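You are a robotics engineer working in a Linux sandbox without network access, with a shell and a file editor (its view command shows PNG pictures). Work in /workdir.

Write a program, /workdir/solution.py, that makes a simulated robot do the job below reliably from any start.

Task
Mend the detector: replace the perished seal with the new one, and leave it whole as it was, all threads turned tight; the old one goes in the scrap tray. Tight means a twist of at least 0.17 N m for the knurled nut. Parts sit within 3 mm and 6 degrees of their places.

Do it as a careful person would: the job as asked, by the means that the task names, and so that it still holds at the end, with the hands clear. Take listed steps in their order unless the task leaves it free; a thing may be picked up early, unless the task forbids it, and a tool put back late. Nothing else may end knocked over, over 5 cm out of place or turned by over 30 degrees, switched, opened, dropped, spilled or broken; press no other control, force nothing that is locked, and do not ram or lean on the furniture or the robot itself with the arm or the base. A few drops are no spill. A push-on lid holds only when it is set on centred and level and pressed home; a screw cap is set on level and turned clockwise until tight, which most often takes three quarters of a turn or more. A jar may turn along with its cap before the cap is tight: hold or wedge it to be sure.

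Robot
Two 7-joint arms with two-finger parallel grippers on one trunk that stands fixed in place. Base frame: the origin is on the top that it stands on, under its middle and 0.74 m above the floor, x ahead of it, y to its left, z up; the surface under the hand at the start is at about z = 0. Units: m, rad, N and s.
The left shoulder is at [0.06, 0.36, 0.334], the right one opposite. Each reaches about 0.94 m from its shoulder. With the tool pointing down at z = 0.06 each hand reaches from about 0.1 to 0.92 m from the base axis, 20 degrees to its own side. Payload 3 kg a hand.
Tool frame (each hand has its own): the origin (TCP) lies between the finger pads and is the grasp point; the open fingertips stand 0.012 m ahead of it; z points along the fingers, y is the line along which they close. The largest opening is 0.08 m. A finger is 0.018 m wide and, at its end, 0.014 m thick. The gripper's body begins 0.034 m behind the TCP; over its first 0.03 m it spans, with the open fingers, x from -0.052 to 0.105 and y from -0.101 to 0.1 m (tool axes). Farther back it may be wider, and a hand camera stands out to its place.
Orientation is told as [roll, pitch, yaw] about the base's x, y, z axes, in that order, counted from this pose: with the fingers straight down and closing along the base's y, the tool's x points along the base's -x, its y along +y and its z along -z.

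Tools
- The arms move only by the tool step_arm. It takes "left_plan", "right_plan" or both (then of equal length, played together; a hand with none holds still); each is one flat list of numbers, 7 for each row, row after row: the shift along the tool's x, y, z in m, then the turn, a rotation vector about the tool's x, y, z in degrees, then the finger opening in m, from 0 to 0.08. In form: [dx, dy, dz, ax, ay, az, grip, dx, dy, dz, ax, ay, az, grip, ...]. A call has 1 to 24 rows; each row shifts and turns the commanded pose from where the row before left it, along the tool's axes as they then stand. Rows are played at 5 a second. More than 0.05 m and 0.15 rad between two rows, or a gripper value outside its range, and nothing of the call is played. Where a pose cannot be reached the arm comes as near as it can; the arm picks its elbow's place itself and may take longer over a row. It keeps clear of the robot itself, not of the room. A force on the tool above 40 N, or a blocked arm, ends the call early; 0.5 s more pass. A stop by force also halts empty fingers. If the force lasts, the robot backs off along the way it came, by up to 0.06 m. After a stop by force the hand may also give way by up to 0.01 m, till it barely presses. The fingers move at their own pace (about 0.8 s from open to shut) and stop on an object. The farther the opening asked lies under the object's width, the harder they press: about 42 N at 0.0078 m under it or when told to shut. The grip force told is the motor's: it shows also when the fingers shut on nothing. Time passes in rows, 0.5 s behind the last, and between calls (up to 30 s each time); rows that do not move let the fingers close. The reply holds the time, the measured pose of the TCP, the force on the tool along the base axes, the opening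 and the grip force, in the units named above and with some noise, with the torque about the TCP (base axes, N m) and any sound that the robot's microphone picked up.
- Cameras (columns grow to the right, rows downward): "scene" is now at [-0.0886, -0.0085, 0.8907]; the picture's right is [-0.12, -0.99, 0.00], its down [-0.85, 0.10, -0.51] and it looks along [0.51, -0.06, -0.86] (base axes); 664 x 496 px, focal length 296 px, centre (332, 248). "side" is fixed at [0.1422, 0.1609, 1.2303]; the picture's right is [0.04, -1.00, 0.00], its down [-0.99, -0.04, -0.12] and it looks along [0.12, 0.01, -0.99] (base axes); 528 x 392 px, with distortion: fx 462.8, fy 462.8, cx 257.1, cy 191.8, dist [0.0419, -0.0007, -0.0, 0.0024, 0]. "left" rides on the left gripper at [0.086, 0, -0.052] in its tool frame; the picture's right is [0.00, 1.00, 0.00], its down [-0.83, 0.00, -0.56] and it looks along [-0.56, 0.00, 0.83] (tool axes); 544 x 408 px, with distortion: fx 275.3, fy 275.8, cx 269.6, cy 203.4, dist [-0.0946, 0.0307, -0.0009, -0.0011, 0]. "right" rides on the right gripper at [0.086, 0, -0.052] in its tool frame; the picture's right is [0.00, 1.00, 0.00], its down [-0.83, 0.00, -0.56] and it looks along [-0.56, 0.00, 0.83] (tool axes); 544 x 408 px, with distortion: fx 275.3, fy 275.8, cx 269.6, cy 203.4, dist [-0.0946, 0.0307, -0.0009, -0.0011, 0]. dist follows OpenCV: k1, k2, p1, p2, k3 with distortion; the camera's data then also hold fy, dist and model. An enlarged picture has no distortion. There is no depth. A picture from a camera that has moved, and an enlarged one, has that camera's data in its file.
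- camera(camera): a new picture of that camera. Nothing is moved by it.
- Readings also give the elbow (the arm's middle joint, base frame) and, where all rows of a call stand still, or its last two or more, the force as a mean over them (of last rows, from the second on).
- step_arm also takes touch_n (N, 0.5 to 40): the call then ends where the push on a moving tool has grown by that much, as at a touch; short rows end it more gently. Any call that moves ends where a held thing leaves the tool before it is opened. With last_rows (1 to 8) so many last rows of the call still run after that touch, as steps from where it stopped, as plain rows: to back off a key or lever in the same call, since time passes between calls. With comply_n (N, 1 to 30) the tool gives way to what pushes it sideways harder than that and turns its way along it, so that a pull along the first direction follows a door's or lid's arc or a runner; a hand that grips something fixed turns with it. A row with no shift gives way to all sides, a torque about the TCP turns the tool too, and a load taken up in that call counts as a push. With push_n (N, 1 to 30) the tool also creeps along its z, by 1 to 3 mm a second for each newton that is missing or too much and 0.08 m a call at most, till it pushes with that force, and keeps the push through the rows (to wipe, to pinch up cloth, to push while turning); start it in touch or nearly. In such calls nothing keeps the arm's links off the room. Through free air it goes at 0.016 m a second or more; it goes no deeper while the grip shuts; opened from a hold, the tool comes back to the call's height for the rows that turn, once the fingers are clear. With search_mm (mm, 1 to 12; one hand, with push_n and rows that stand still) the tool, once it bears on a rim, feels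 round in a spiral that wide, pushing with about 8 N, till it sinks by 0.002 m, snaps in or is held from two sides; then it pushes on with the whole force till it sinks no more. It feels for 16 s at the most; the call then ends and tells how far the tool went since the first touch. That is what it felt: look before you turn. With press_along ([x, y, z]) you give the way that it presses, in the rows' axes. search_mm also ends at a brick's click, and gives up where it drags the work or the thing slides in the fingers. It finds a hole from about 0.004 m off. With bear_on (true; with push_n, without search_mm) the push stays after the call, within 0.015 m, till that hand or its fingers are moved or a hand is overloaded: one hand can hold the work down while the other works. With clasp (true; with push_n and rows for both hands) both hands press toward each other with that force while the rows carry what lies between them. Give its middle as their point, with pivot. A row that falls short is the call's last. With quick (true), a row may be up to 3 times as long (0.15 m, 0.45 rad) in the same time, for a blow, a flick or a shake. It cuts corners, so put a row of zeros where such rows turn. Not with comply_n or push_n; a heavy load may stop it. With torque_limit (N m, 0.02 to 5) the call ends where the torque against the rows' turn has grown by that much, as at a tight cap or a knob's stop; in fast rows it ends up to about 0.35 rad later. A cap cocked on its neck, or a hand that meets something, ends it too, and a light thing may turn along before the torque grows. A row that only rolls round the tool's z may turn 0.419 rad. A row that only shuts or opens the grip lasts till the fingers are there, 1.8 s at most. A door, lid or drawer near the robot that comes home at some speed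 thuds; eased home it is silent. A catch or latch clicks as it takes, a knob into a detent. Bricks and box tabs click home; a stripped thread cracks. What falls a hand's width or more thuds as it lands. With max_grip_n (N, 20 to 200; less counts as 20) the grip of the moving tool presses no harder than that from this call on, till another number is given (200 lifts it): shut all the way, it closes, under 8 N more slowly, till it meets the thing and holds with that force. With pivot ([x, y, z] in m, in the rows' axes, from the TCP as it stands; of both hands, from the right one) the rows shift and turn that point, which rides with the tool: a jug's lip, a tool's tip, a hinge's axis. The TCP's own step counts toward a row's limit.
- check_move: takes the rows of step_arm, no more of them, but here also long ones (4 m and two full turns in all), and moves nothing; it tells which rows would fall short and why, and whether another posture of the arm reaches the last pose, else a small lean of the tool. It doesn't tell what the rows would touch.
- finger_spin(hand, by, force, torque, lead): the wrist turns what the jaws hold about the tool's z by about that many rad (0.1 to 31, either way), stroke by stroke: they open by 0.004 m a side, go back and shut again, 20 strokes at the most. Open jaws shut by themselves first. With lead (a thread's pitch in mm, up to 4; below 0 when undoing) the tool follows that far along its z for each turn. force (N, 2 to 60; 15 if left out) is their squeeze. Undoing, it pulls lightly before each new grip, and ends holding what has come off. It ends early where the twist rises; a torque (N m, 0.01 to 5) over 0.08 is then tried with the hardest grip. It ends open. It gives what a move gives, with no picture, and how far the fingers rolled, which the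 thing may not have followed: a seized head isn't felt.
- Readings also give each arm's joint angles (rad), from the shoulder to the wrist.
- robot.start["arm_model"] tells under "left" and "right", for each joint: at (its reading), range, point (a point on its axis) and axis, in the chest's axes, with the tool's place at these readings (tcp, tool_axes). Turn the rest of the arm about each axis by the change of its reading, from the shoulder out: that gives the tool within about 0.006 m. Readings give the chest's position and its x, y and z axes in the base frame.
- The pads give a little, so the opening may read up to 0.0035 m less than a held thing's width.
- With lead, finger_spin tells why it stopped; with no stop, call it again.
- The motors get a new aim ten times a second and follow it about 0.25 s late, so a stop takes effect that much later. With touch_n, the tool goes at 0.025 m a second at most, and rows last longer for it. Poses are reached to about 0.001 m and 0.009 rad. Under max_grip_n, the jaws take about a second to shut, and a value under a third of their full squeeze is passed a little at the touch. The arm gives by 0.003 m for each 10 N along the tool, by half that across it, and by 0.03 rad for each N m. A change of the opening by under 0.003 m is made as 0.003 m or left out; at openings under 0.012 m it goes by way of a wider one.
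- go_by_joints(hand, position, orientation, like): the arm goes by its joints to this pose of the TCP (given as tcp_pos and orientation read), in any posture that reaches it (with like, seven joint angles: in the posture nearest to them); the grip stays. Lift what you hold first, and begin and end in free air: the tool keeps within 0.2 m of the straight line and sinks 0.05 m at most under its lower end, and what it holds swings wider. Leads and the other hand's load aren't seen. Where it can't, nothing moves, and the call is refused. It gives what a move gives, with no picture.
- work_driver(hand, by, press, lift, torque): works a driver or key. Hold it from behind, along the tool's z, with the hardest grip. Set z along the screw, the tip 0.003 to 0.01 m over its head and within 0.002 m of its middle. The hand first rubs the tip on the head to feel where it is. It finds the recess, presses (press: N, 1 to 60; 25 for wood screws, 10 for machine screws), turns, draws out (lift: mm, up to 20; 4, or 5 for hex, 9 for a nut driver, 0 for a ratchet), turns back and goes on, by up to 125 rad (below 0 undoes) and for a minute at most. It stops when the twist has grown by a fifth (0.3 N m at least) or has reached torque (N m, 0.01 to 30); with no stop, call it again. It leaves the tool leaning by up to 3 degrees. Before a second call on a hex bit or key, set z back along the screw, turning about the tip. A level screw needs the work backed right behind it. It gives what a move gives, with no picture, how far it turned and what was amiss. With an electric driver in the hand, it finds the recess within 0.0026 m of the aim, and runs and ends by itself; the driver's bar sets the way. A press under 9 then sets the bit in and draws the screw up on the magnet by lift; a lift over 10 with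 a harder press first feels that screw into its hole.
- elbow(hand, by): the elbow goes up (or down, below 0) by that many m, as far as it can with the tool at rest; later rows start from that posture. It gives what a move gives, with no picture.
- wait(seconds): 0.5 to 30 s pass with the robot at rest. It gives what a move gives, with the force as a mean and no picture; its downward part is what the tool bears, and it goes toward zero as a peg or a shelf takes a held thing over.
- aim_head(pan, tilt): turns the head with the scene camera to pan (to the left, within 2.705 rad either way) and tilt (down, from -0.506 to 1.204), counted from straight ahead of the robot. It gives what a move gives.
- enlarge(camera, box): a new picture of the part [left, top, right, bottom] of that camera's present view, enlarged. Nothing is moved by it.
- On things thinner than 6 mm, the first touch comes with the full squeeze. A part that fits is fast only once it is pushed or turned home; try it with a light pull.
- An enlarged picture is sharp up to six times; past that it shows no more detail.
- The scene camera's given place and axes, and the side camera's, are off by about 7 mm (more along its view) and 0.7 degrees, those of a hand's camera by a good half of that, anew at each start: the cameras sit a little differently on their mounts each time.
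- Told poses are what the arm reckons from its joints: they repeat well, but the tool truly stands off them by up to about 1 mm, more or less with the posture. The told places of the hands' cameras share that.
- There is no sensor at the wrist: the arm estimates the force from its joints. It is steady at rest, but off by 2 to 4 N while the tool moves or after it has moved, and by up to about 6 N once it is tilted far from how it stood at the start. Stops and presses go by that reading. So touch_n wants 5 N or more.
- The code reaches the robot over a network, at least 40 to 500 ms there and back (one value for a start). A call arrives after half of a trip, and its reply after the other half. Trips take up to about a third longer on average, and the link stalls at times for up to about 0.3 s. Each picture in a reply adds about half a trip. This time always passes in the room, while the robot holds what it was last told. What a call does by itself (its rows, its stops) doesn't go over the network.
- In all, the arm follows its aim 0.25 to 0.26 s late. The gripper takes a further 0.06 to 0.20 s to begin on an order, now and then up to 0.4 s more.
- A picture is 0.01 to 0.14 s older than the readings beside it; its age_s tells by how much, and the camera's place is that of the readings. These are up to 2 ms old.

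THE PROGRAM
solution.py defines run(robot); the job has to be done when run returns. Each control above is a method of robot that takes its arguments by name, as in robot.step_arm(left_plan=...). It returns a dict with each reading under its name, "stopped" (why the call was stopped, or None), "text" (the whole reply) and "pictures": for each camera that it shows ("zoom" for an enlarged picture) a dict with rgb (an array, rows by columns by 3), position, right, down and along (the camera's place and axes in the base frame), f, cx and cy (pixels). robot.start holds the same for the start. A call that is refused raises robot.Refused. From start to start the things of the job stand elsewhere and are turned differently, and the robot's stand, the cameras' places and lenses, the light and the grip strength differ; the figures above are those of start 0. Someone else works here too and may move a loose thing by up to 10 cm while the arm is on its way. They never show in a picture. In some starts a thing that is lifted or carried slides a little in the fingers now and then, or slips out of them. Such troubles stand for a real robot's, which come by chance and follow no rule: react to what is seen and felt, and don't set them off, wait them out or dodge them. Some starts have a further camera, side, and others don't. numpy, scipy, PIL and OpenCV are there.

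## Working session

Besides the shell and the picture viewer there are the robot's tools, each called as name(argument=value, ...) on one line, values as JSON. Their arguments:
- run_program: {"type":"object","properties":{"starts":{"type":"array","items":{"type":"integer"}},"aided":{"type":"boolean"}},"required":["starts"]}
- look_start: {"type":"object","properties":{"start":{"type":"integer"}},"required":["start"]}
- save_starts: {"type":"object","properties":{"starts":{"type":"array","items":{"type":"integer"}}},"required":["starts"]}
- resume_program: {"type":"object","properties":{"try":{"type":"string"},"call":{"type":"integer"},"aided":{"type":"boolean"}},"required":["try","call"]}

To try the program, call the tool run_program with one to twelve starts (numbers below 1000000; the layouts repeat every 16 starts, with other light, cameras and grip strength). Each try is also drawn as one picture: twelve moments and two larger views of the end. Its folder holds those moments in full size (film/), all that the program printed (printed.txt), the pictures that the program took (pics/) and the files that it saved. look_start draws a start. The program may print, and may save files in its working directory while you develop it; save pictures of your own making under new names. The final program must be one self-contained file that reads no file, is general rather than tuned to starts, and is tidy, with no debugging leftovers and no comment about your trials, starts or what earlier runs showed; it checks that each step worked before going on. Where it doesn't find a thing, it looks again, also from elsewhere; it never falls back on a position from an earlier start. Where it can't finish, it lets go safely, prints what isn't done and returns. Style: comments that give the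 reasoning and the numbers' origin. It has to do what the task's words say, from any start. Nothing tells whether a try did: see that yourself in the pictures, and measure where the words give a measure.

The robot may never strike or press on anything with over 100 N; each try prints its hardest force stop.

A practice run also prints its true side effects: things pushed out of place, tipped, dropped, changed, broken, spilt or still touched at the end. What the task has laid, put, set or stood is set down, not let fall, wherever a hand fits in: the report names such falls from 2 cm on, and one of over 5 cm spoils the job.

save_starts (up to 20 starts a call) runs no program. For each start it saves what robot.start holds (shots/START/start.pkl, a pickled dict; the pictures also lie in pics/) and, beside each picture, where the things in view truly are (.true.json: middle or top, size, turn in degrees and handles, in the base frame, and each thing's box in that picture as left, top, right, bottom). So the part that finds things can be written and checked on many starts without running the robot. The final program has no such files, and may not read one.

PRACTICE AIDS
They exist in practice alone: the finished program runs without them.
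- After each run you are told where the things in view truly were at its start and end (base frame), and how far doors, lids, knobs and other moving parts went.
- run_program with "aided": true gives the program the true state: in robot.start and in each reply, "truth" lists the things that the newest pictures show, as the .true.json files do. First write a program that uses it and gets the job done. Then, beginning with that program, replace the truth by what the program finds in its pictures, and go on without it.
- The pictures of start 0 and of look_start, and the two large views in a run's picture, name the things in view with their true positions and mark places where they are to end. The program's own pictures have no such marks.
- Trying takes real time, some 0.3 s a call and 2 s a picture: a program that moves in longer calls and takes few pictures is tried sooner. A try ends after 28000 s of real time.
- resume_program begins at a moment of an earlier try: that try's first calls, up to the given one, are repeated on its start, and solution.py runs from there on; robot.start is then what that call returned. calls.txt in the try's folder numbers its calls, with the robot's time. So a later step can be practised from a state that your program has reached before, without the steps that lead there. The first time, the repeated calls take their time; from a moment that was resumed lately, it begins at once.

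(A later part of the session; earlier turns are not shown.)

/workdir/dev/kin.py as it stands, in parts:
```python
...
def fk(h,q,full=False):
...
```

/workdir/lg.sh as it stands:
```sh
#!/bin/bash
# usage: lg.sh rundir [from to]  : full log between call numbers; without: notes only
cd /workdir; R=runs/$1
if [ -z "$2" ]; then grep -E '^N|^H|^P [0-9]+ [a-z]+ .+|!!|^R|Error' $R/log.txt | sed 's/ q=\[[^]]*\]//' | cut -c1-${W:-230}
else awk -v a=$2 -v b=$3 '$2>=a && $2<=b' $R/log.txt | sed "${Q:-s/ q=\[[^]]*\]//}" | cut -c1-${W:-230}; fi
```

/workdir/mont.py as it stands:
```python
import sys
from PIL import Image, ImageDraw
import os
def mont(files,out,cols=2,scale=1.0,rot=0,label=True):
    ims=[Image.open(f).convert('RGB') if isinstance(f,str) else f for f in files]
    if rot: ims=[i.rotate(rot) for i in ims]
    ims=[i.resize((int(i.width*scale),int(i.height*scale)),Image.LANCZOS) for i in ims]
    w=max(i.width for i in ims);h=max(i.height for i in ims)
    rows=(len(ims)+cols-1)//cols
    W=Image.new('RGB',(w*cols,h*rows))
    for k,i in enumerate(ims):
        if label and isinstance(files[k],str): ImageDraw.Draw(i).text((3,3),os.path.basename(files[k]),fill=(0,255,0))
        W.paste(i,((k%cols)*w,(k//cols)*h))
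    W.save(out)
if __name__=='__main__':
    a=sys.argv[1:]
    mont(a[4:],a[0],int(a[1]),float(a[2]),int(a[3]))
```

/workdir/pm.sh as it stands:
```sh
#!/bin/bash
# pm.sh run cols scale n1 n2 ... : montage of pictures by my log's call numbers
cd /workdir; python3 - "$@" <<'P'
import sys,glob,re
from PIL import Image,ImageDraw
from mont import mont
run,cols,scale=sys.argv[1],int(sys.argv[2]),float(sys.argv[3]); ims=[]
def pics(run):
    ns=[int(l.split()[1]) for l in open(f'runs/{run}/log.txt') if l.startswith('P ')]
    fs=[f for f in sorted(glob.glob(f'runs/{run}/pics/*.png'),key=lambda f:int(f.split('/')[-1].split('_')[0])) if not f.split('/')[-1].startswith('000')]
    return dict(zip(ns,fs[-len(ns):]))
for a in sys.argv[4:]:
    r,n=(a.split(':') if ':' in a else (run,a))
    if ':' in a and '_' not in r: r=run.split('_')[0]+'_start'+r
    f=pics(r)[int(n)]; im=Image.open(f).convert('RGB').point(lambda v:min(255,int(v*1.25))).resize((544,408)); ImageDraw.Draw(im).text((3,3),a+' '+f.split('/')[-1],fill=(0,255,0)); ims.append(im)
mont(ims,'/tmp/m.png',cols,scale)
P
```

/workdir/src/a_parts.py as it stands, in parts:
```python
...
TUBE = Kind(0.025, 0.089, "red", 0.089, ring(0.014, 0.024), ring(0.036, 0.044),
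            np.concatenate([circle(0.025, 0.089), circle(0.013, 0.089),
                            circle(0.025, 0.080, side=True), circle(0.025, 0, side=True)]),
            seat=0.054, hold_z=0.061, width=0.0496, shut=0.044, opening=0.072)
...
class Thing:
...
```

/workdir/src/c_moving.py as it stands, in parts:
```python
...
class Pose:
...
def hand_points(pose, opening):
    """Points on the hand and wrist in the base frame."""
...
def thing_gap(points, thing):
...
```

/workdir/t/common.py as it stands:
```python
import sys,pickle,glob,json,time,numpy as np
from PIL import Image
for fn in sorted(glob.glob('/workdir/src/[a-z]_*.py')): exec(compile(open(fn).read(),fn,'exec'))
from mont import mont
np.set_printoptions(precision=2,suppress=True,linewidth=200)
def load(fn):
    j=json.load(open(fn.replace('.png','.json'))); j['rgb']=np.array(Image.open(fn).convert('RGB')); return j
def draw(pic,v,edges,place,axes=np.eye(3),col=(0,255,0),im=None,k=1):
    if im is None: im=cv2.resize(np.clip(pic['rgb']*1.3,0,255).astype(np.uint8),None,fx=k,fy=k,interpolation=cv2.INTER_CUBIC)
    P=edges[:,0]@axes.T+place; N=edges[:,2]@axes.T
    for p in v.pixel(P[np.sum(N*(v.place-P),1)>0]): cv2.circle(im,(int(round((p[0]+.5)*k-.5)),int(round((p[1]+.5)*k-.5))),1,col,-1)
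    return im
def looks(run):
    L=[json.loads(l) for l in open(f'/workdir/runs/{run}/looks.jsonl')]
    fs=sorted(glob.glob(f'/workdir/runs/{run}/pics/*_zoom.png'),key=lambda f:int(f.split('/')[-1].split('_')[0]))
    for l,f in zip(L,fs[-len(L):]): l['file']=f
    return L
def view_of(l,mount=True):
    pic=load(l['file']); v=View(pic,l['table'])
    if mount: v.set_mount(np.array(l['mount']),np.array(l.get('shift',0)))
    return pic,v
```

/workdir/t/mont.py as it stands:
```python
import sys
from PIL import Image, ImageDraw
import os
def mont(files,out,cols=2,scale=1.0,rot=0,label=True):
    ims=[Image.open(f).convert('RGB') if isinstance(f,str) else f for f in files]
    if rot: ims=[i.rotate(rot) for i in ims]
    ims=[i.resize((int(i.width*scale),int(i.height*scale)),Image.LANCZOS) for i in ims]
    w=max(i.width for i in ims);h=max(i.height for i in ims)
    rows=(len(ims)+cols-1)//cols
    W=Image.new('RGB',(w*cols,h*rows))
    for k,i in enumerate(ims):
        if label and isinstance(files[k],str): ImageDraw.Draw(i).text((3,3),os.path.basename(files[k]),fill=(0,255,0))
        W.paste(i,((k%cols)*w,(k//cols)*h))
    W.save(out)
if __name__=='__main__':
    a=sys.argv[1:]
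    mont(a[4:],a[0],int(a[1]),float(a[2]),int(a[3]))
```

```bash
cd /workdir && for s in 1 3 5 10 11 13 15 18 22 25 26 29; do echo == $s; awk '/sideways/{f=1} f&&/^m/{n++; if(n>=5&&n<=9)print}' runs/041_start$s/log.txt | sed 's/ q=.*//' | cut -c1-130; done
```

```text
== 1
m 159 t=357.4 10 [242.6 130.8 55.2] [0.1 73.9 -51.7] F[-0.1 -0.2 -2.1] Mz=-0.15 w=68.2 gf=0.1 {'touch_n': 7}  
m 160 t=358.8 1 [242.9 130.5 55.3] [0.1 73.9 -51.7] F[-1.3 -0.5 -1.2] Mz=-0.28 w=51.4 gf=38.2   
m 161 t=361.6 9 [242.7 130.1 89.6] [0.0 73.9 -52.3] F[-0.1 0.7 -4.2] Mz=-0.15 w=51.4 gf=37.5 {'touch_n': 15}  
m 162 t=366.0 18 [242.8 130.3 125.5] [0.0 73.9 -52.3] F[-1.2 -0.4 -4.0] Mz=-0.17 w=36.8 gf=2.7 {'touch_n': 15}  
m 163 t=366.9 1 [242.7 130.5 125.5] [0.0 73.9 -52.3] F[-1.2 -0.5 -3.8] Mz=-0.19 w=36.8 gf=3.0   
== 3
m 160 t=372.2 10 [342.6 130.5 54.9] [0.1 73.9 -51.9] F[-2.8 0.8 0.5] Mz=0.21 w=68.0 gf=0.1 {'touch_n': 7}  
m 161 t=373.6 1 [342.9 130.3 55.0] [0.1 73.8 -51.9] F[-0.4 0.1 0.4] Mz=0.21 w=51.1 gf=41.5   
m 162 t=376.3 9 [342.3 130.6 89.9] [0.0 73.9 -52.0] F[-1.8 1.4 -1.7] Mz=0.10 w=51.1 gf=41.8 {'touch_n': 15}  
m 163 t=380.8 18 [342.5 131.1 125.2] [0.1 73.9 -51.9] F[-1.9 1.7 -0.8] Mz=0.03 w=36.7 gf=2.6 {'touch_n': 15}  
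m 164 t=381.9 1 [342.5 131.1 125.1] [0.0 73.9 -51.9] F[-2.0 1.8 -0.9] Mz=0.02 w=36.7 gf=2.3   
== 5
m 160 t=330.8 10 [342.3 130.6 54.8] [0.2 73.8 -51.8] F[3.3 -1.7 4.2] Mz=0.48 w=68.0 gf=0.0 {'touch_n': 7}  
m 161 t=331.8 1 [342.9 130.2 54.6] [0.2 73.8 -51.9] F[3.4 -3.2 4.2] Mz=0.28 w=51.1 gf=45.0   
m 162 t=334.2 9 [341.7 130.6 89.8] [-1.2 74.1 -53.2] F[1.3 -1.0 1.2] Mz=0.34 w=51.1 gf=45.0 {'touch_n': 15}  
m 163 t=338.4 18 [342.1 129.6 125.9] [-1.1 74.1 -53.1] F[3.5 -2.2 2.6] Mz=0.27 w=36.5 gf=3.4 {'touch_n': 15}  
m 164 t=339.3 1 [342.1 129.6 125.7] [-1.1 74.1 -53.1] F[3.4 -2.1 2.6] Mz=0.27 w=36.5 gf=2.7   
== 10
m 162 t=340.8 10 [342.8 131.1 55.4] [1.2 74.0 -50.9] F[-3.2 -0.5 -0.8] Mz=-0.15 w=68.0 gf=0.1 {'touch_n': 7}  
m 163 t=342.3 1 [343.6 130.7 55.2] [1.2 74.0 -51.0] F[-1.1 -0.8 -1.0] Mz=-0.15 w=51.2 gf=37.1   
m 164 t=344.8 9 [343.2 131.0 90.3] [-0.2 74.3 -52.4] F[-1.5 -1.9 -3.2] Mz=-0.38 w=51.2 gf=37.1 {'touch_n': 15}  
m 165 t=349.0 18 [342.5 130.7 125.5] [-0.2 74.3 -52.3] F[-3.5 -0.5 -4.0] Mz=-0.33 w=36.7 gf=2.4 {'touch_n': 15}  
m 166 t=349.9 1 [342.6 130.8 125.3] [-0.2 74.3 -52.3] F[-3.5 -0.6 -4.0] Mz=-0.32 w=36.7 gf=2.5   
== 11
m 161 t=387.7 24 [293.0 181.0 75.6] [0.9 73.8 -50.9] F[3.4 0.9 3.9] Mz=0.35 w=67.9 gf=0.1 {'touch_n': 7}  
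m 162 t=390.6 10 [293.3 181.0 54.8] [0.9 73.7 -50.9] F[0.6 0.9 4.4] Mz=0.09 w=67.9 gf=0.0 {'touch_n': 7}  
m 163 t=392.1 1 [293.5 180.9 54.7] [-0.5 74.0 -52.3] F[3.3 0.9 3.2] Mz=0.23 w=51.4 gf=40.5   
m 164 t=394.9 9 [293.4 180.5 89.7] [-0.5 74.0 -52.4] F[3.0 0.8 2.6] Mz=0.22 w=51.4 gf=40.1 {'touch_n': 15}  
m 165 t=398.6 18 [293.0 180.4 118.2] [0.2 74.2 -51.8] F[1.8 -0.2 3.6] Mz=0.08 w=34.7 gf=3.8 {'touch_n': 15} !! stopped in row 15 (
== 13
m 165 t=352.4 1 [266.9 87.1 74.9] [0.3 74.0 83.5] F[-1.5 -0.3 -2.1] Mz=0.01 w=67.8 gf=0.0 {'touch_n': 7}  
m 166 t=355.1 10 [267.2 86.5 55.4] [0.3 73.9 82.9] F[-0.6 -0.3 -1.5] Mz=0.30 w=67.8 gf=0.1 {'touch_n': 7}  
m 167 t=356.2 1 [266.9 87.6 55.6] [0.4 73.9 83.0] F[-1.2 2.0 -1.3] Mz=0.27 w=51.2 gf=42.1   
m 168 t=358.6 9 [267.2 85.9 89.5] [0.4 73.9 83.0] F[-0.9 0.9 -2.0] Mz=-0.03 w=51.2 gf=41.3 {'touch_n': 15}  
m 169 t=362.9 18 [267.1 86.3 124.7] [0.4 73.9 83.5] F[-1.9 -0.5 -3.0] Mz=0.04 w=36.6 gf=3.1 {'touch_n': 15}  
== 15
m 162 t=359.0 1 [343.7 129.8 55.4] [0.0 73.8 -52.1] F[-1.0 -2.9 0.0] Mz=-0.41 w=51.3 gf=32.1   
m 163 t=361.6 9 [342.7 130.4 90.0] [-0.1 73.9 -52.1] F[-4.5 1.0 -1.1] Mz=-0.37 w=51.3 gf=31.4 {'touch_n': 15}  
m 164 t=366.0 18 [342.8 130.6 125.3] [-0.1 73.9 -52.1] F[-3.7 1.9 -0.9] Mz=-0.18 w=36.9 gf=2.6 {'touch_n': 15}  
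m 165 t=367.0 1 [342.7 130.6 125.0] [-0.1 73.9 -52.1] F[-3.5 2.0 -0.9] Mz=-0.17 w=36.9 gf=3.1   
m 166 t=369.8 10 [342.5 130.1 225.3] [-0.1 73.8 -52.2] F[-2.6 -0.2 -2.1] Mz=-0.30 w=36.9 gf=2.5   
== 18
m 164 t=411.9 1 [192.9 180.3 55.7] [0.2 74.1 -51.8] F[2.3 1.0 0.2] Mz=0.04 w=51.3 gf=36.2   
m 165 t=414.7 9 [192.4 180.7 89.8] [0.1 74.1 -51.9] F[-0.9 1.3 1.1] Mz=-0.36 w=51.3 gf=36.2 {'touch_n': 15}  
m 166 t=419.1 18 [190.7 179.6 120.6] [-0.3 74.1 -52.2] F[-0.3 -2.3 1.8] Mz=-0.24 w=29.1 gf=10.9 {'touch_n': 15} !! stopped in row 
m 167 t=420.3 1 [191.4 180.6 120.6] [-0.2 74.1 -52.1] F[1.6 0.4 0.5] Mz=-0.17 w=35.7 gf=0.0   
m 169 t=422.8 1 [191.4 180.5 120.5] [-0.2 74.1 -52.1] F[1.6 0.3 0.5] Mz=-0.18 w=67.8 gf=0.1   
== 22
m 166 t=382.1 6 [344.6 134.5 63.1] [3.7 73.6 -48.0] F[-0.1 -0.2 0.6] Mz=0.04 w=68.0 gf=0.2 {'touch_n': 7} !! stopped in row 6 (rig
m 167 t=384.0 5 [342.9 133.0 60.1] [2.7 73.7 -49.0] F[0.4 -1.5 2.6] Mz=0.07 w=68.0 gf=0.1 {'touch_n': 7}  !! ['the right wrist lea
m 168 t=385.1 1 [341.9 132.2 60.8] [2.4 74.0 -49.1] F[-2.1 -4.0 2.6] Mz=0.26 w=51.3 gf=39.9  !! stopped in row 1 (right hand): the
m 170 t=387.4 1 [341.9 132.2 60.8] [2.4 74.0 -49.0] F[1.2 1.3 0.2] Mz=0.24 w=66.2 gf=0.1   !! ['the right wrist leant on something
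m 171 t=393.1 24 [342.8 133.5 179.0] [2.4 73.9 -49.6] F[0.8 1.0 -2.6] Mz=0.02 w=66.2 gf=0.1 {'touch_n': 15}  !! ['hardest press of
== 25
m 162 t=351.3 1 [142.8 131.1 75.1] [-0.5 73.8 -52.5] F[0.1 -0.3 -1.7] Mz=0.17 w=68.3 gf=0.0 {'touch_n': 7}  
m 163 t=353.9 10 [142.7 130.5 55.5] [-0.5 73.8 -52.4] F[-0.1 -0.4 -2.1] Mz=0.08 w=68.3 gf=0.2 {'touch_n': 7}  
m 164 t=355.1 1 [143.2 130.1 55.3] [0.7 74.2 -51.3] F[1.4 -0.8 -1.9] Mz=0.11 w=51.5 gf=37.9   
m 165 t=357.6 9 [142.8 130.8 89.4] [0.4 74.0 -51.6] F[1.1 -0.3 -3.3] Mz=0.16 w=51.5 gf=38.1 {'touch_n': 15}  
m 166 t=360.9 18 [141.9 130.5 117.2] [0.5 74.0 -51.6] F[-0.7 -0.3 -3.6] Mz=-0.11 w=34.3 gf=4.5 {'touch_n': 15} !! stopped in row 1
== 26
m 161 t=347.4 1 [342.7 130.3 55.5] [-0.2 73.9 -52.1] F[4.1 1.3 -1.2] Mz=0.45 w=51.1 gf=40.3   
m 162 t=350.0 9 [342.2 130.4 89.6] [-0.3 73.9 -52.1] F[1.7 3.4 -1.6] Mz=0.43 w=51.1 gf=39.8 {'touch_n': 15}  
m 163 t=354.3 18 [342.0 130.4 124.5] [-0.2 73.9 -52.6] F[1.9 0.9 -3.1] Mz=0.06 w=36.7 gf=2.3 {'touch_n': 15}  
m 164 t=355.3 1 [342.1 130.4 124.4] [-0.2 73.9 -52.6] F[2.1 1.0 -3.0] Mz=0.08 w=36.7 gf=2.6   
m 165 t=358.2 11 [341.2 130.6 225.3] [0.8 74.0 -51.4] F[2.5 1.7 -1.5] Mz=0.29 w=36.7 gf=2.6   
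== 29
m 164 t=376.8 1 [266.6 86.9 55.6] [-0.2 73.8 82.5] F[-1.7 0.8 2.1] Mz=0.06 w=51.3 gf=43.6   
m 165 t=379.5 9 [266.9 86.1 89.8] [-0.3 73.8 82.5] F[-3.0 -1.0 -1.7] Mz=0.30 w=51.3 gf=43.1 {'touch_n': 15}  
m 166 t=384.0 18 [266.5 86.1 124.8] [-0.3 73.8 82.5] F[-1.1 -0.6 -1.0] Mz=0.04 w=36.5 gf=2.6 {'touch_n': 15}  
m 167 t=385.1 1 [266.4 86.1 124.7] [-0.3 73.8 82.5] F[-1.1 -0.6 -0.9] Mz=0.03 w=36.5 gf=2.9   
m 168 t=388.1 11 [267.3 86.0 224.9] [-0.5 74.2 82.3] F[-0.4 -1.6 -0.7] Mz=-0.09 w=36.5 gf=3.1   
```

```bash
cd /workdir && cat > t/t22.py <<'E'
exec(open('/workdir/t/common.py').read())
sys.path.insert(0,'/workdir/dev')
import kin
np.set_printoptions(precision=3)
p,R,pts,axs=kin.fk('right',[0.16,0.85,0.62,2.05,1.20,0.92,0.47],True)
print(p); print(pts); print(axs)
pose=Pose(np.array([0.3424,0.1306,0.0552]),-52,74)
H=hand_points(pose,0.068)
tube=Thing('t',TUBE,np.array([0.51,-0.01,0]))
g=thing_gap(H,tube); print(g.min(),H[g.argmin()], H[-25:].mean(0))
E
python3 t/t22.py; ls runs/041_start22/film; grep -n '^c' runs/041_start22/log.txt | cut -c1-200
```

```text
[0.341 0.134 0.06 ]
[[ 0.06  -0.36   0.334]
 [ 0.06  -0.36   0.334]
 [ 0.294 -0.322  0.543]
 [ 0.331 -0.268  0.492]
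 [ 0.419 -0.03   0.192]
 [ 0.419 -0.03   0.192]
 [ 0.401  0.058  0.087]]
[[ 0.     0.     1.   ]
 [-0.159  0.987  0.   ]
 [ 0.742  0.12   0.66 ]
 [-0.508  0.742  0.437]
 [ 0.047  0.53  -0.847]
 [ 0.617  0.651  0.441]
 [-0.597  0.753 -0.277]]
0.0 [0.498 0.003 0.066] [ 0.401 -0.054  0.064]
00_0s.png
01_40s.png
02_63s.png
03_99s.png
04_147s.png
05_215s.png
06_272s.png
07_377s.png
08_524s.png
09_685s.png
10_764s.png
11_882s.png
175:c 155 right hand would fall short: row 5 (row 5: joint 5 at its end (1 is at the shoulder); short by 0.134 m and 0.0 rad; another posture of the a
179:c 160 right hand would fall short: row 6 (row 6: joint 5 at its end (1 is at the shoulder); short by 0.134 m and 0.017 rad; another posture of the
196:c 175 right hand would fall short: row 5 (row 5: joint 5 at its end (1 is at the shoulder); short by 0.134 m and 0.0 rad; another posture of the a
200:c 180 right hand would fall short: row 6 (row 6: joint 5 at its end (1 is at the shoulder); short by 0.134 m and 0.017 rad; another posture of the
```

View /workdir/runs/041_start22/film.png

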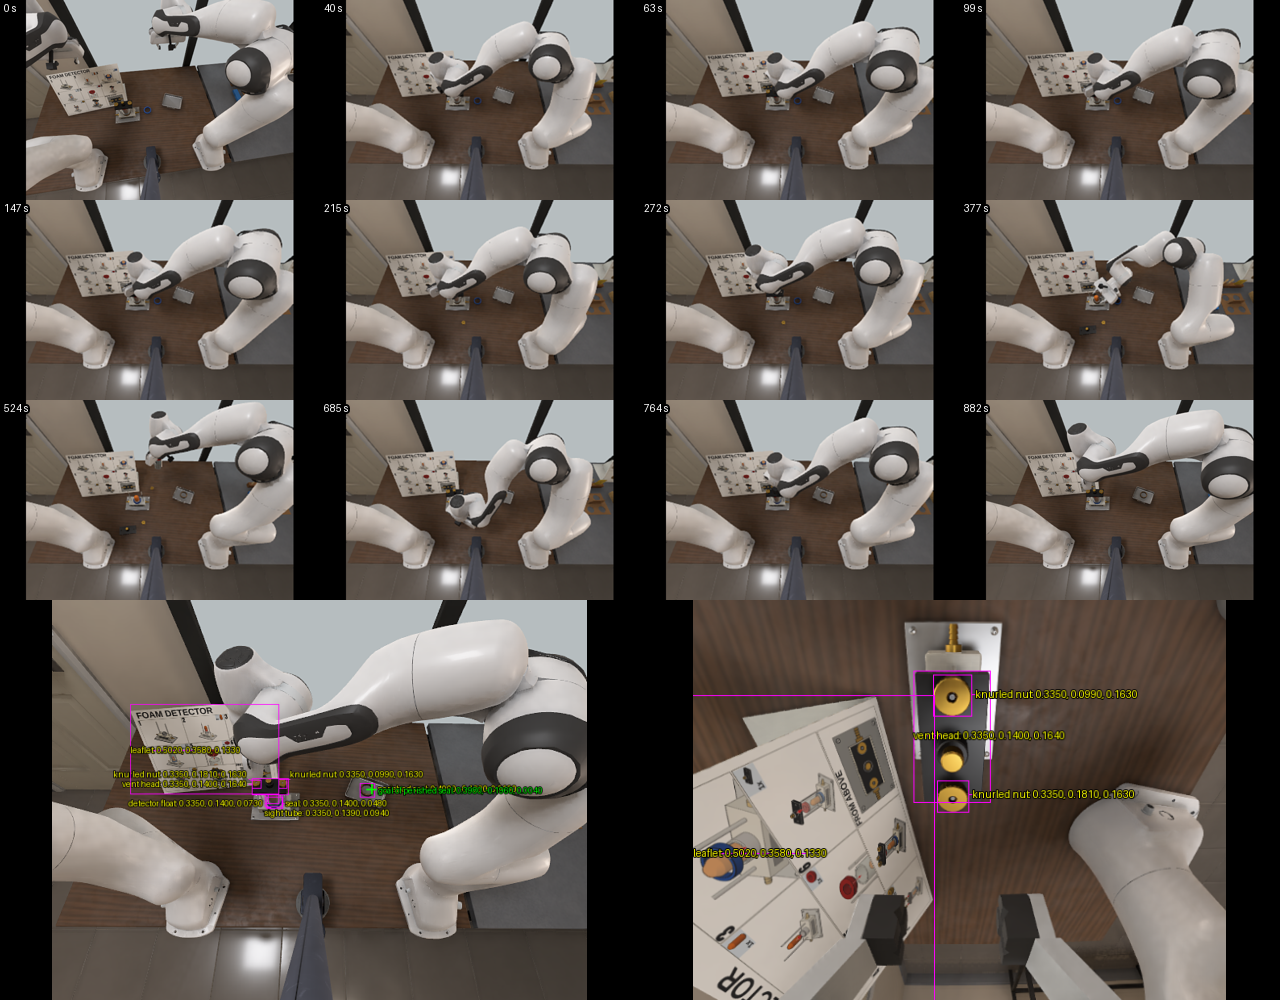

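```bash
cd /workdir && ./lg.sh 041_start25 166 187 | cut -c1-170; ./lg.sh 041_start18 247 257 | cut -c1-170; ./pm.sh 041_start18 3 0.8 168 176 245 251 25:176 038_start10:33
```

```text
m 166 t=360.9 18 [141.9 130.5 117.2] [0.5 74.0 -51.6] F[-0.7 -0.3 -3.6] Mz=-0.11 w=34.3 gf=4.5 {'touch_n': 15} !! stopped in row 15 (right hand): the held thing left the 
m 167 t=361.7 1 [141.9 130.5 117.1] [0.4 74.0 -51.7] F[-0.6 -0.3 -3.5] Mz=-0.11 w=37.1 gf=0.0   
N 167 t=361.7 TROUBLE the perished seal has slipped
P 168 right old[133 137 64]t18
H 168 perished seal [-48.1 -3.1 16.3] tilt 18 w 37.1
m 169 t=363.2 1 [141.9 130.5 117.1] [0.4 74.0 -51.7] F[-0.6 -0.3 -3.6] Mz=-0.10 w=68.3 gf=0.0   
m 170 t=367.9 20 [141.5 131.1 214.7] [0.3 74.0 -51.9] F[0.0 -1.4 -2.6] Mz=-0.03 w=68.3 gf=0.0 {'touch_n': 15}  
m 171 t=369.5 4 [140.8 130.9 360.7] [0.4 73.9 -51.7] F[-1.2 -0.1 -3.9] Mz=0.04 w=68.3 gf=0.2   
m 172 t=372.8 go_by_joints [350.8 -50.8 360.1] [0.0 0.1 92.1] F[0.1 0.8 -1.8] Mz=0.05 w=68.3 gf=0.1   
N 172 t=372.8 STEP perished seal into the scrap tray
m 174 t=375.7 10 [142.2 131.9 360.9] [-0.2 -0.1 17.6] F[0.4 0.9 -1.9] Mz=0.03 w=68.3 gf=0.0   
m 175 t=377.4 5 [142.7 131.0 224.6] [0.4 0.1 18.3] F[0.8 -0.5 0.3] Mz=0.02 w=68.3 gf=0.1   
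P 176 right old[133 138 60]t23
N 177 t=377.4 sideways [0.1424 0.1307 0.0552] -52.03
m 178 t=382.8 20 [143.0 130.9 224.5] [0.8 74.3 -51.4] F[-1.0 -0.7 -2.6] Mz=0.01 w=68.3 gf=0.1   
m 179 t=383.9 2 [142.3 131.2 194.2] [-0.4 74.0 -52.3] F[-2.0 -0.7 -1.2] Mz=-0.14 w=68.3 gf=0.0   
m 180 t=384.8 1 [142.0 131.3 195.3] [-0.6 73.9 -52.5] F[-1.8 -0.4 -2.4] Mz=-0.14 w=68.3 gf=0.0   
m 181 t=385.6 1 [142.0 131.3 195.3] [-0.6 73.9 -52.5] F[-1.8 -0.4 -2.5] Mz=-0.14 w=68.3 gf=0.1   
m 182 t=391.1 24 [142.5 131.1 79.8] [-0.6 74.0 -52.5] F[-0.1 0.0 -0.8] Mz=0.08 w=68.3 gf=0.1 {'touch_n': 7}  
m 183 t=392.0 1 [142.5 131.1 74.6] [-0.6 74.0 -52.4] F[0.3 0.0 -1.8] Mz=0.18 w=68.3 gf=0.0 {'touch_n': 7}  
m 184 t=394.6 10 [142.4 130.7 55.7] [-0.5 73.9 -52.5] F[1.0 -0.4 -1.1] Mz=0.17 w=68.3 gf=0.1 {'touch_n': 7}  
m 185 t=395.9 1 [139.7 129.6 55.3] [-1.2 74.0 -52.9] F[-4.4 -5.0 -0.8] Mz=0.19 w=51.1 gf=37.9   
m 186 t=397.1 9 [138.6 128.7 57.7] [-2.6 73.7 -54.3] F[-0.6 -0.9 -0.6] Mz=-0.20 w=48.8 gf=38.5 {'touch_n': 15} TOUCH 
m 187 t=398.6 17 [138.6 128.7 58.0] [-4.0 73.4 -55.8] F[0.0 -0.9 -2.1] Mz=-0.02 w=48.8 gf=38.3 {'touch_n': 15} TOUCH 
N 187 t=398.6 TROUBLE the perished seal does not come up
P 247 scene 
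N 247 t=569.6 search perished seal (([ 0.5675 -0.1396  0.    ] 0.4165668))
m 249 t=574.2 7 [567.4 -140.2 311.4] [0.3 -0.2 8.3] F[0.4 0.9 1.4] Mz=-0.04 w=55.2 gf=0.0   
m 250 t=575.9 3 [567.1 -139.9 225.2] [0.0 -0.1 8.2] F[0.8 -0.1 0.0] Mz=0.03 w=55.2 gf=0.1   
P 251 right tray[235 -208 11]y-103
m 252 t=579.2 6 [567.7 -139.2 56.6] [0.0 0.2 8.6] F[0.8 0.2 0.5] Mz=0.04 w=55.2 gf=0.0   
P 253 right 
N 253 t=579.2 close perished seal [ 0.5675 -0.1396  0.    ] ()
m 255 t=583.0 7 [567.1 -138.9 310.3] [0.0 0.0 8.6] F[0.8 0.6 0.2] Mz=-0.05 w=55.2 gf=0.1   
m 256 t=585.3 22 [548.7 -82.7 309.7] [-0.3 -0.3 50.3] F[-0.7 0.2 0.1] Mz=-0.02 w=55.2 gf=0.1  !! stopped in row 7 (right hand): the force on the tool passed its limit at 
N 256 t=585.3 TROUBLE stopped in row 7 (right hand): the force on the tool passed its limit at 40 N (the readings are from after the stop); the commanded pose is now the 
P 257 right Traceback (most recent call last):
  File "<stdin>", line 12, in <module>
KeyError: 245
```

View /tmp/m.png

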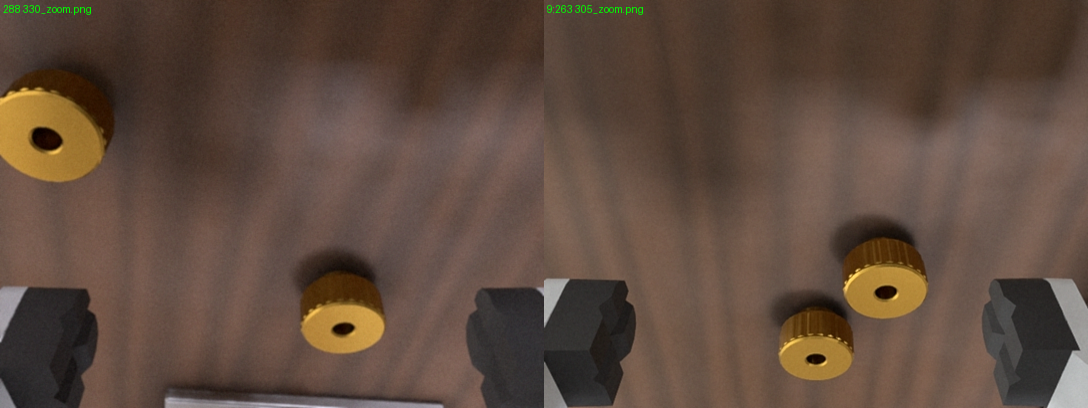

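```bash
cd /workdir && ./pm.sh 041_start18 3 0.8 168 176 246 251 25:176 038_start10:33
```

```text
(no output)
```

View /tmp/m.png

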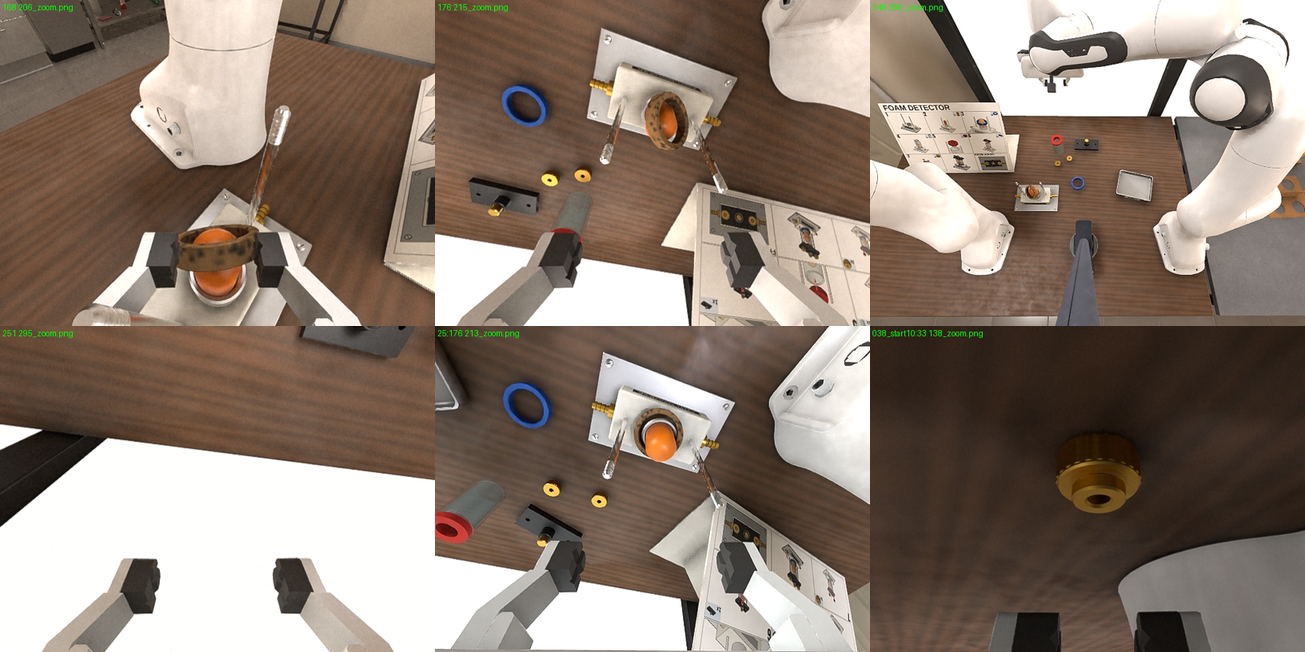

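```bash
cd /workdir && for s in 10 13 29; do echo == $s; sed -n '/STEP first nut snug/,/STEP second nut tight/p' runs/041_start$s/log.txt | grep -E '^m [0-9]+ t=[0-9.]+ (2[0-9]|1[0-9]|[6-9]) .*gf=([1-9]|0\.[0-9]+ +q|0\.[0-9]+ +!!)|!!|^N|^P' | sed 's/ q=.*//; s/: the force.*//' | cut -c1-170; done; ./lg.sh 041_start13 | sed -n '/STEP new seal/,/STEP sight/p' | cut -c1-200
```

```text
== 10
N 342 t=683.6 STEP first nut snug
m 343 t=686.0 7 [336.0 99.0 214.9] [0.1 0.0 89.3] F[-1.8 2.1 -1.6] Mz=0.06 w=42.0 gf=0.0   
m 346 t=690.9 7 [335.9 99.0 171.9] [0.0 0.2 145.2] F[-0.8 0.4 -2.1] Mz=0.05 w=33.0 gf=0.1   
m 347 t=698.1 24 [335.6 98.8 171.6] [-0.1 0.3 145.2] F[-2.0 0.8 0.2] Mz=0.01 w=32.8 gf=0.0   
m 348 t=705.4 24 [335.1 98.9 172.0] [-0.1 0.0 145.3] F[-2.0 0.6 -2.5] Mz=-0.03 w=33.0 gf=0.0   
m 349 t=706.9 12 [335.6 98.9 172.2] [0.1 -0.2 132.7] F[-1.9 -1.2 -0.6] Mz=0.12 w=24.4 gf=22.7  !! stopped in row 3 (right hand)
N 349 t=706.9 TROUBLE stopped in row 3 (right hand)
P 350 right head[335 140 164]y-90t1 nut[335 99 163]
N 354 t=715.0 STEP first nut snug
m 359 t=723.2 7 [335.4 99.0 170.8] [0.4 -0.2 144.7] F[0.3 1.3 -1.4] Mz=0.05 w=33.3 gf=0.0   
m 360 t=730.1 24 [335.1 99.3 170.8] [0.1 0.0 145.0] F[-0.6 1.6 -1.5] Mz=-0.04 w=33.3 gf=0.1   
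m 361 t=735.0 24 [335.3 99.0 171.4] [-0.1 -0.1 120.1] F[-0.9 1.5 -1.5] Mz=0.14 w=24.1 gf=23.4  !! stopped in row 16 (right hand)
N 361 t=735.0 TROUBLE stopped in row 16 (right hand)
P 362 right 
N 366 t=742.0 STEP first nut snug
m 373 t=751.8 7 [335.9 99.0 170.9] [0.3 -0.2 144.9] F[-0.2 0.8 -1.1] Mz=0.01 w=33.0 gf=0.0   
m 374 t=758.5 24 [335.3 99.2 171.7] [0.2 0.1 144.8] F[-1.2 -0.4 -1.6] Mz=0.02 w=33.3 gf=0.1   
m 375 t=765.8 24 [335.1 99.3 171.2] [0.5 -0.1 145.2] F[-0.2 1.2 -2.3] Mz=0.08 w=33.3 gf=0.1   
m 376 t=769.2 12 [335.5 99.2 171.5] [0.2 0.1 145.0] F[1.0 -0.3 -1.7] Mz=0.00 w=33.3 gf=0.1   
N 376 t=769.2 STEP second nut snug
m 378 t=772.4 7 [335.7 181.3 215.0] [0.4 0.2 89.7] F[-2.0 0.0 -2.1] Mz=0.11 w=42.3 gf=0.0   
m 381 t=777.3 7 [336.0 181.3 171.7] [-0.1 0.1 144.9] F[-1.2 0.2 -1.3] Mz=0.08 w=33.3 gf=0.0   
m 382 t=784.4 24 [335.7 181.6 172.0] [-0.2 0.1 145.1] F[-0.5 1.1 -0.2] Mz=-0.02 w=32.8 gf=0.0   
m 383 t=791.6 24 [336.2 181.3 171.7] [-0.3 0.0 144.9] F[-1.0 1.3 -1.8] Mz=-0.01 w=33.3 gf=0.1   
m 384 t=795.3 12 [336.1 181.6 171.8] [-0.1 0.0 145.1] F[-0.5 1.6 -1.0] Mz=0.05 w=32.5 gf=0.0   
N 384 t=795.3 STEP second nut tight
== 13
N 362 t=740.9 STEP first nut snug
m 363 t=743.3 7 [236.6 44.8 214.8] [0.2 -0.2 44.6] F[0.8 -0.4 -0.6] Mz=0.05 w=41.8 gf=0.0   
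m 366 t=748.3 7 [236.7 45.9 171.7] [0.0 0.1 100.3] F[0.3 -0.3 -2.1] Mz=0.04 w=32.6 gf=0.0   
m 367 t=755.0 24 [237.2 45.0 171.4] [0.1 0.0 100.3] F[-0.2 -0.7 -1.0] Mz=0.04 w=33.0 gf=0.1   
m 368 t=760.1 24 [236.5 45.5 171.1] [0.1 0.1 46.1] F[1.5 2.0 -0.1] Mz=-0.02 w=24.0 gf=33.0  !! stopped in row 17 (right hand)
N 368 t=760.1 TROUBLE stopped in row 17 (right hand)
P 369 right tube[264 74 94] head[265 74 164]y-134t1 nut[236 45 163]
N 373 t=769.0 STEP first nut snug
m 374 t=771.0 6 [235.9 45.7 360.2] [0.1 0.2 44.7] F[0.3 -0.5 -1.6] Mz=-0.09 w=41.9 gf=0.1   
m 378 t=777.5 7 [236.8 45.2 171.1] [0.1 0.1 100.1] F[0.3 -0.1 -1.6] Mz=0.03 w=33.0 gf=0.0   
m 379 t=784.7 24 [236.9 45.2 171.1] [-0.1 -0.1 100.6] F[1.0 -0.8 -1.7] Mz=0.09 w=32.5 gf=0.0   
m 380 t=786.4 24 [236.5 45.2 170.9] [-0.2 -0.2 66.2] F[-0.5 -0.9 -1.0] Mz=0.15 w=24.2 gf=40.5  !! stopped in row 4 (right hand)
N 380 t=786.4 TROUBLE stopped in row 4 (right hand)
P 381 right tube[265 74 94]
N 385 t=793.8 STEP first nut snug
m 386 t=795.6 6 [236.6 45.9 359.6] [-0.6 0.0 44.4] F[-0.2 -1.3 -1.0] Mz=0.02 w=42.1 gf=0.1   
m 390 t=802.2 7 [237.0 45.4 171.0] [0.0 0.0 100.1] F[-0.4 -0.4 -1.5] Mz=-0.20 w=33.1 gf=0.1   
m 391 t=809.1 24 [237.2 45.2 170.8] [-0.3 0.0 100.4] F[0.4 0.6 -2.4] Mz=0.02 w=33.0 gf=0.1   
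m 392 t=814.0 24 [236.5 45.2 171.2] [-0.1 -0.1 70.2] F[-5.7 -5.2 11.2] Mz=0.14 w=23.8 gf=39.5  !! stopped in row 16 (right hand)
N 392 t=814.0 TROUBLE stopped in row 16 (right hand)
P 393 right 
N 397 t=821.1 STEP first nut snug
m 398 t=823.0 6 [236.1 46.1 360.1] [-0.2 0.1 44.6] F[-0.1 -0.9 -0.7] Mz=0.02 w=41.8 gf=0.2   
m 402 t=829.6 7 [237.5 45.6 171.3] [0.0 0.1 100.4] F[0.8 -0.5 -0.8] Mz=-0.06 w=32.8 gf=0.1   
m 403 t=836.6 24 [237.1 45.6 171.1] [0.0 -0.2 100.2] F[1.0 -0.1 -1.8] Mz=0.04 w=32.8 gf=0.0   
m 404 t=843.3 24 [237.3 45.5 171.0] [-0.1 -0.3 100.5] F[0.7 0.1 -0.5] Mz=-0.15 w=32.6 gf=0.1   
m 405 t=847.0 12 [237.2 45.0 171.0] [-0.5 -0.3 100.2] F[0.3 -0.7 -2.0] Mz=-0.09 w=32.6 gf=0.1   
N 405 t=847.0 STEP second nut snug
m 407 t=850.2 7 [295.0 103.4 215.0] [0.1 -0.1 44.8] F[0.0 -0.7 -0.7] Mz=0.02 w=41.6 gf=0.1   
m 410 t=855.1 7 [295.2 103.7 171.5] [-0.2 0.2 100.1] F[0.1 -0.9 -1.6] Mz=0.06 w=32.6 gf=0.0   
m 411 t=861.8 24 [295.0 103.7 171.1] [-0.2 0.1 100.6] F[0.6 0.2 -1.0] Mz=-0.03 w=33.6 gf=0.1   
m 412 t=868.7 24 [295.3 103.5 171.3] [-0.1 0.2 100.3] F[-0.3 -0.1 -2.0] Mz=-0.02 w=32.6 gf=0.0   
m 413 t=872.3 12 [295.1 103.6 171.3] [0.1 0.1 100.4] F[0.5 -1.1 -1.0] Mz=-0.03 w=32.8 gf=0.0   
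N 413 t=872.3 STEP second nut tight
== 29
N 315 t=711.8 STEP first nut snug
m 316 t=714.6 7 [236.3 45.4 214.8] [0.1 0.1 44.5] F[0.5 -1.5 1.1] Mz=0.06 w=42.2 gf=0.1   
m 319 t=720.0 7 [236.6 45.2 171.2] [0.1 0.1 100.2] F[0.0 -0.9 0.0] Mz=-0.02 w=33.1 gf=0.1   
m 320 t=727.3 24 [236.4 45.0 171.2] [-0.1 0.0 100.0] F[-2.4 0.2 2.1] Mz=-0.08 w=32.7 gf=0.1   
m 321 t=734.2 24 [236.5 45.1 171.3] [-0.2 0.0 100.3] F[-1.6 -0.6 0.9] Mz=0.02 w=33.1 gf=0.0   
m 322 t=737.9 12 [236.1 45.4 171.0] [-0.1 0.0 100.1] F[-0.5 -2.2 -0.2] Mz=-0.07 w=33.4 gf=0.0   
N 322 t=737.9 STEP second nut snug
m 324 t=741.4 7 [294.4 103.6 215.2] [-0.2 0.3 44.9] F[-0.9 -1.7 0.1] Mz=0.07 w=42.2 gf=0.0   
m 327 t=746.8 7 [294.2 103.0 171.7] [-0.3 -0.1 100.0] F[-1.2 -0.1 1.1] Mz=0.05 w=33.4 gf=0.1   
m 328 t=753.9 24 [294.5 103.5 171.9] [-0.2 -0.3 100.1] F[0.7 0.2 0.6] Mz=0.07 w=33.1 gf=0.1   
m 329 t=760.8 24 [295.1 102.8 170.9] [-0.4 -0.2 100.3] F[-0.4 0.2 0.1] Mz=0.03 w=32.7 gf=0.0   
m 330 t=762.9 12 [293.7 102.7 170.8] [0.2 0.1 42.1] F[0.0 -4.2 2.5] Mz=0.32 w=23.9 gf=40.7  !! stopped in row 6 (right hand)
N 330 t=762.9 TROUBLE stopped in row 6 (right hand)
P 331 right 
N 335 t=771.7 STEP second nut snug
m 336 t=773.8 6 [294.7 104.2 359.9] [-0.3 0.2 44.7] F[0.2 -2.1 0.3] Mz=0.07 w=42.2 gf=0.1   
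m 342 t=783.2 7 [294.4 103.1 172.2] [0.1 -0.2 100.1] F[-1.1 0.0 0.9] Mz=-0.04 w=33.1 gf=0.1   
m 343 t=790.2 24 [294.7 103.4 171.4] [0.1 0.0 100.3] F[0.0 -1.4 0.2] Mz=-0.05 w=33.1 gf=0.1   
m 344 t=797.7 24 [294.3 103.5 171.6] [0.1 0.2 100.2] F[-0.5 -2.5 2.2] Mz=0.11 w=32.7 gf=0.0   
m 345 t=801.4 12 [294.5 103.0 171.7] [0.0 0.1 100.2] F[-0.6 -1.6 1.2] Mz=0.07 w=33.1 gf=0.0   
N 345 t=801.4 STEP second nut tight
N 184 t=385.0 STEP new seal on
N 190 t=391.1 close new seal [ 0.296  -0.0371  0.    ] (([ 0.2997 -0.0377  0.    ] 0 1 ))
m 207 t=419.5 14 [264.9 74.6 70.8] [-0.1 0.3 83.8] F[1.2 -1.5 -0.9] Mz=0.08 w=51.5 gf=42.2  !! stopped in row 10 (right hand): the force on the tool passed its limit at 40 N (the readings are from aft
N 207 t=419.5 TROUBLE stopped in row 10 (right hand): the force on the tool passed its limit at 40 N (the readings are from after the stop); the commanded pose is now the measured one
P 208 right seal[265 75 63]
H 208 seal [-0.4 -0.0 -0.7] tilt 0 w 51.5
m 209 t=422.6 24 [265.3 74.6 127.9] [-0.1 0.2 83.9] F[-0.2 -0.8 -2.1] Mz=-0.06 w=37.3 gf=2.3 {'touch_n': 15} !! stopped in row 12 (right hand): the held thing left the tool; the commanded pose is now 
N 213 t=436.0 STEP new seal on
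P 217 right seal[140 174 213]
H 217 seal [0.6 1.1 3.4] tilt 0 w 37.1
N 217 t=440.8 park new seal [0.1408 0.1745 0.0145] 96.41
N 222 t=450.2 above new seal 0.0033
P 226 right seal[141 175 6]
N 226 t=453.5 close new seal [0.1408 0.1745 0.    ] (([0.1415 0.1747 0.    ] 0 0.9826 ))
P 244 right float[265 75 73] seal[265 74 48]
N 244 t=485.7 sits new seal [-0.4829 -0.5939  0.    ] 0 0.6646 0.6833
N 244 t=485.7 STEP sight tube on
```

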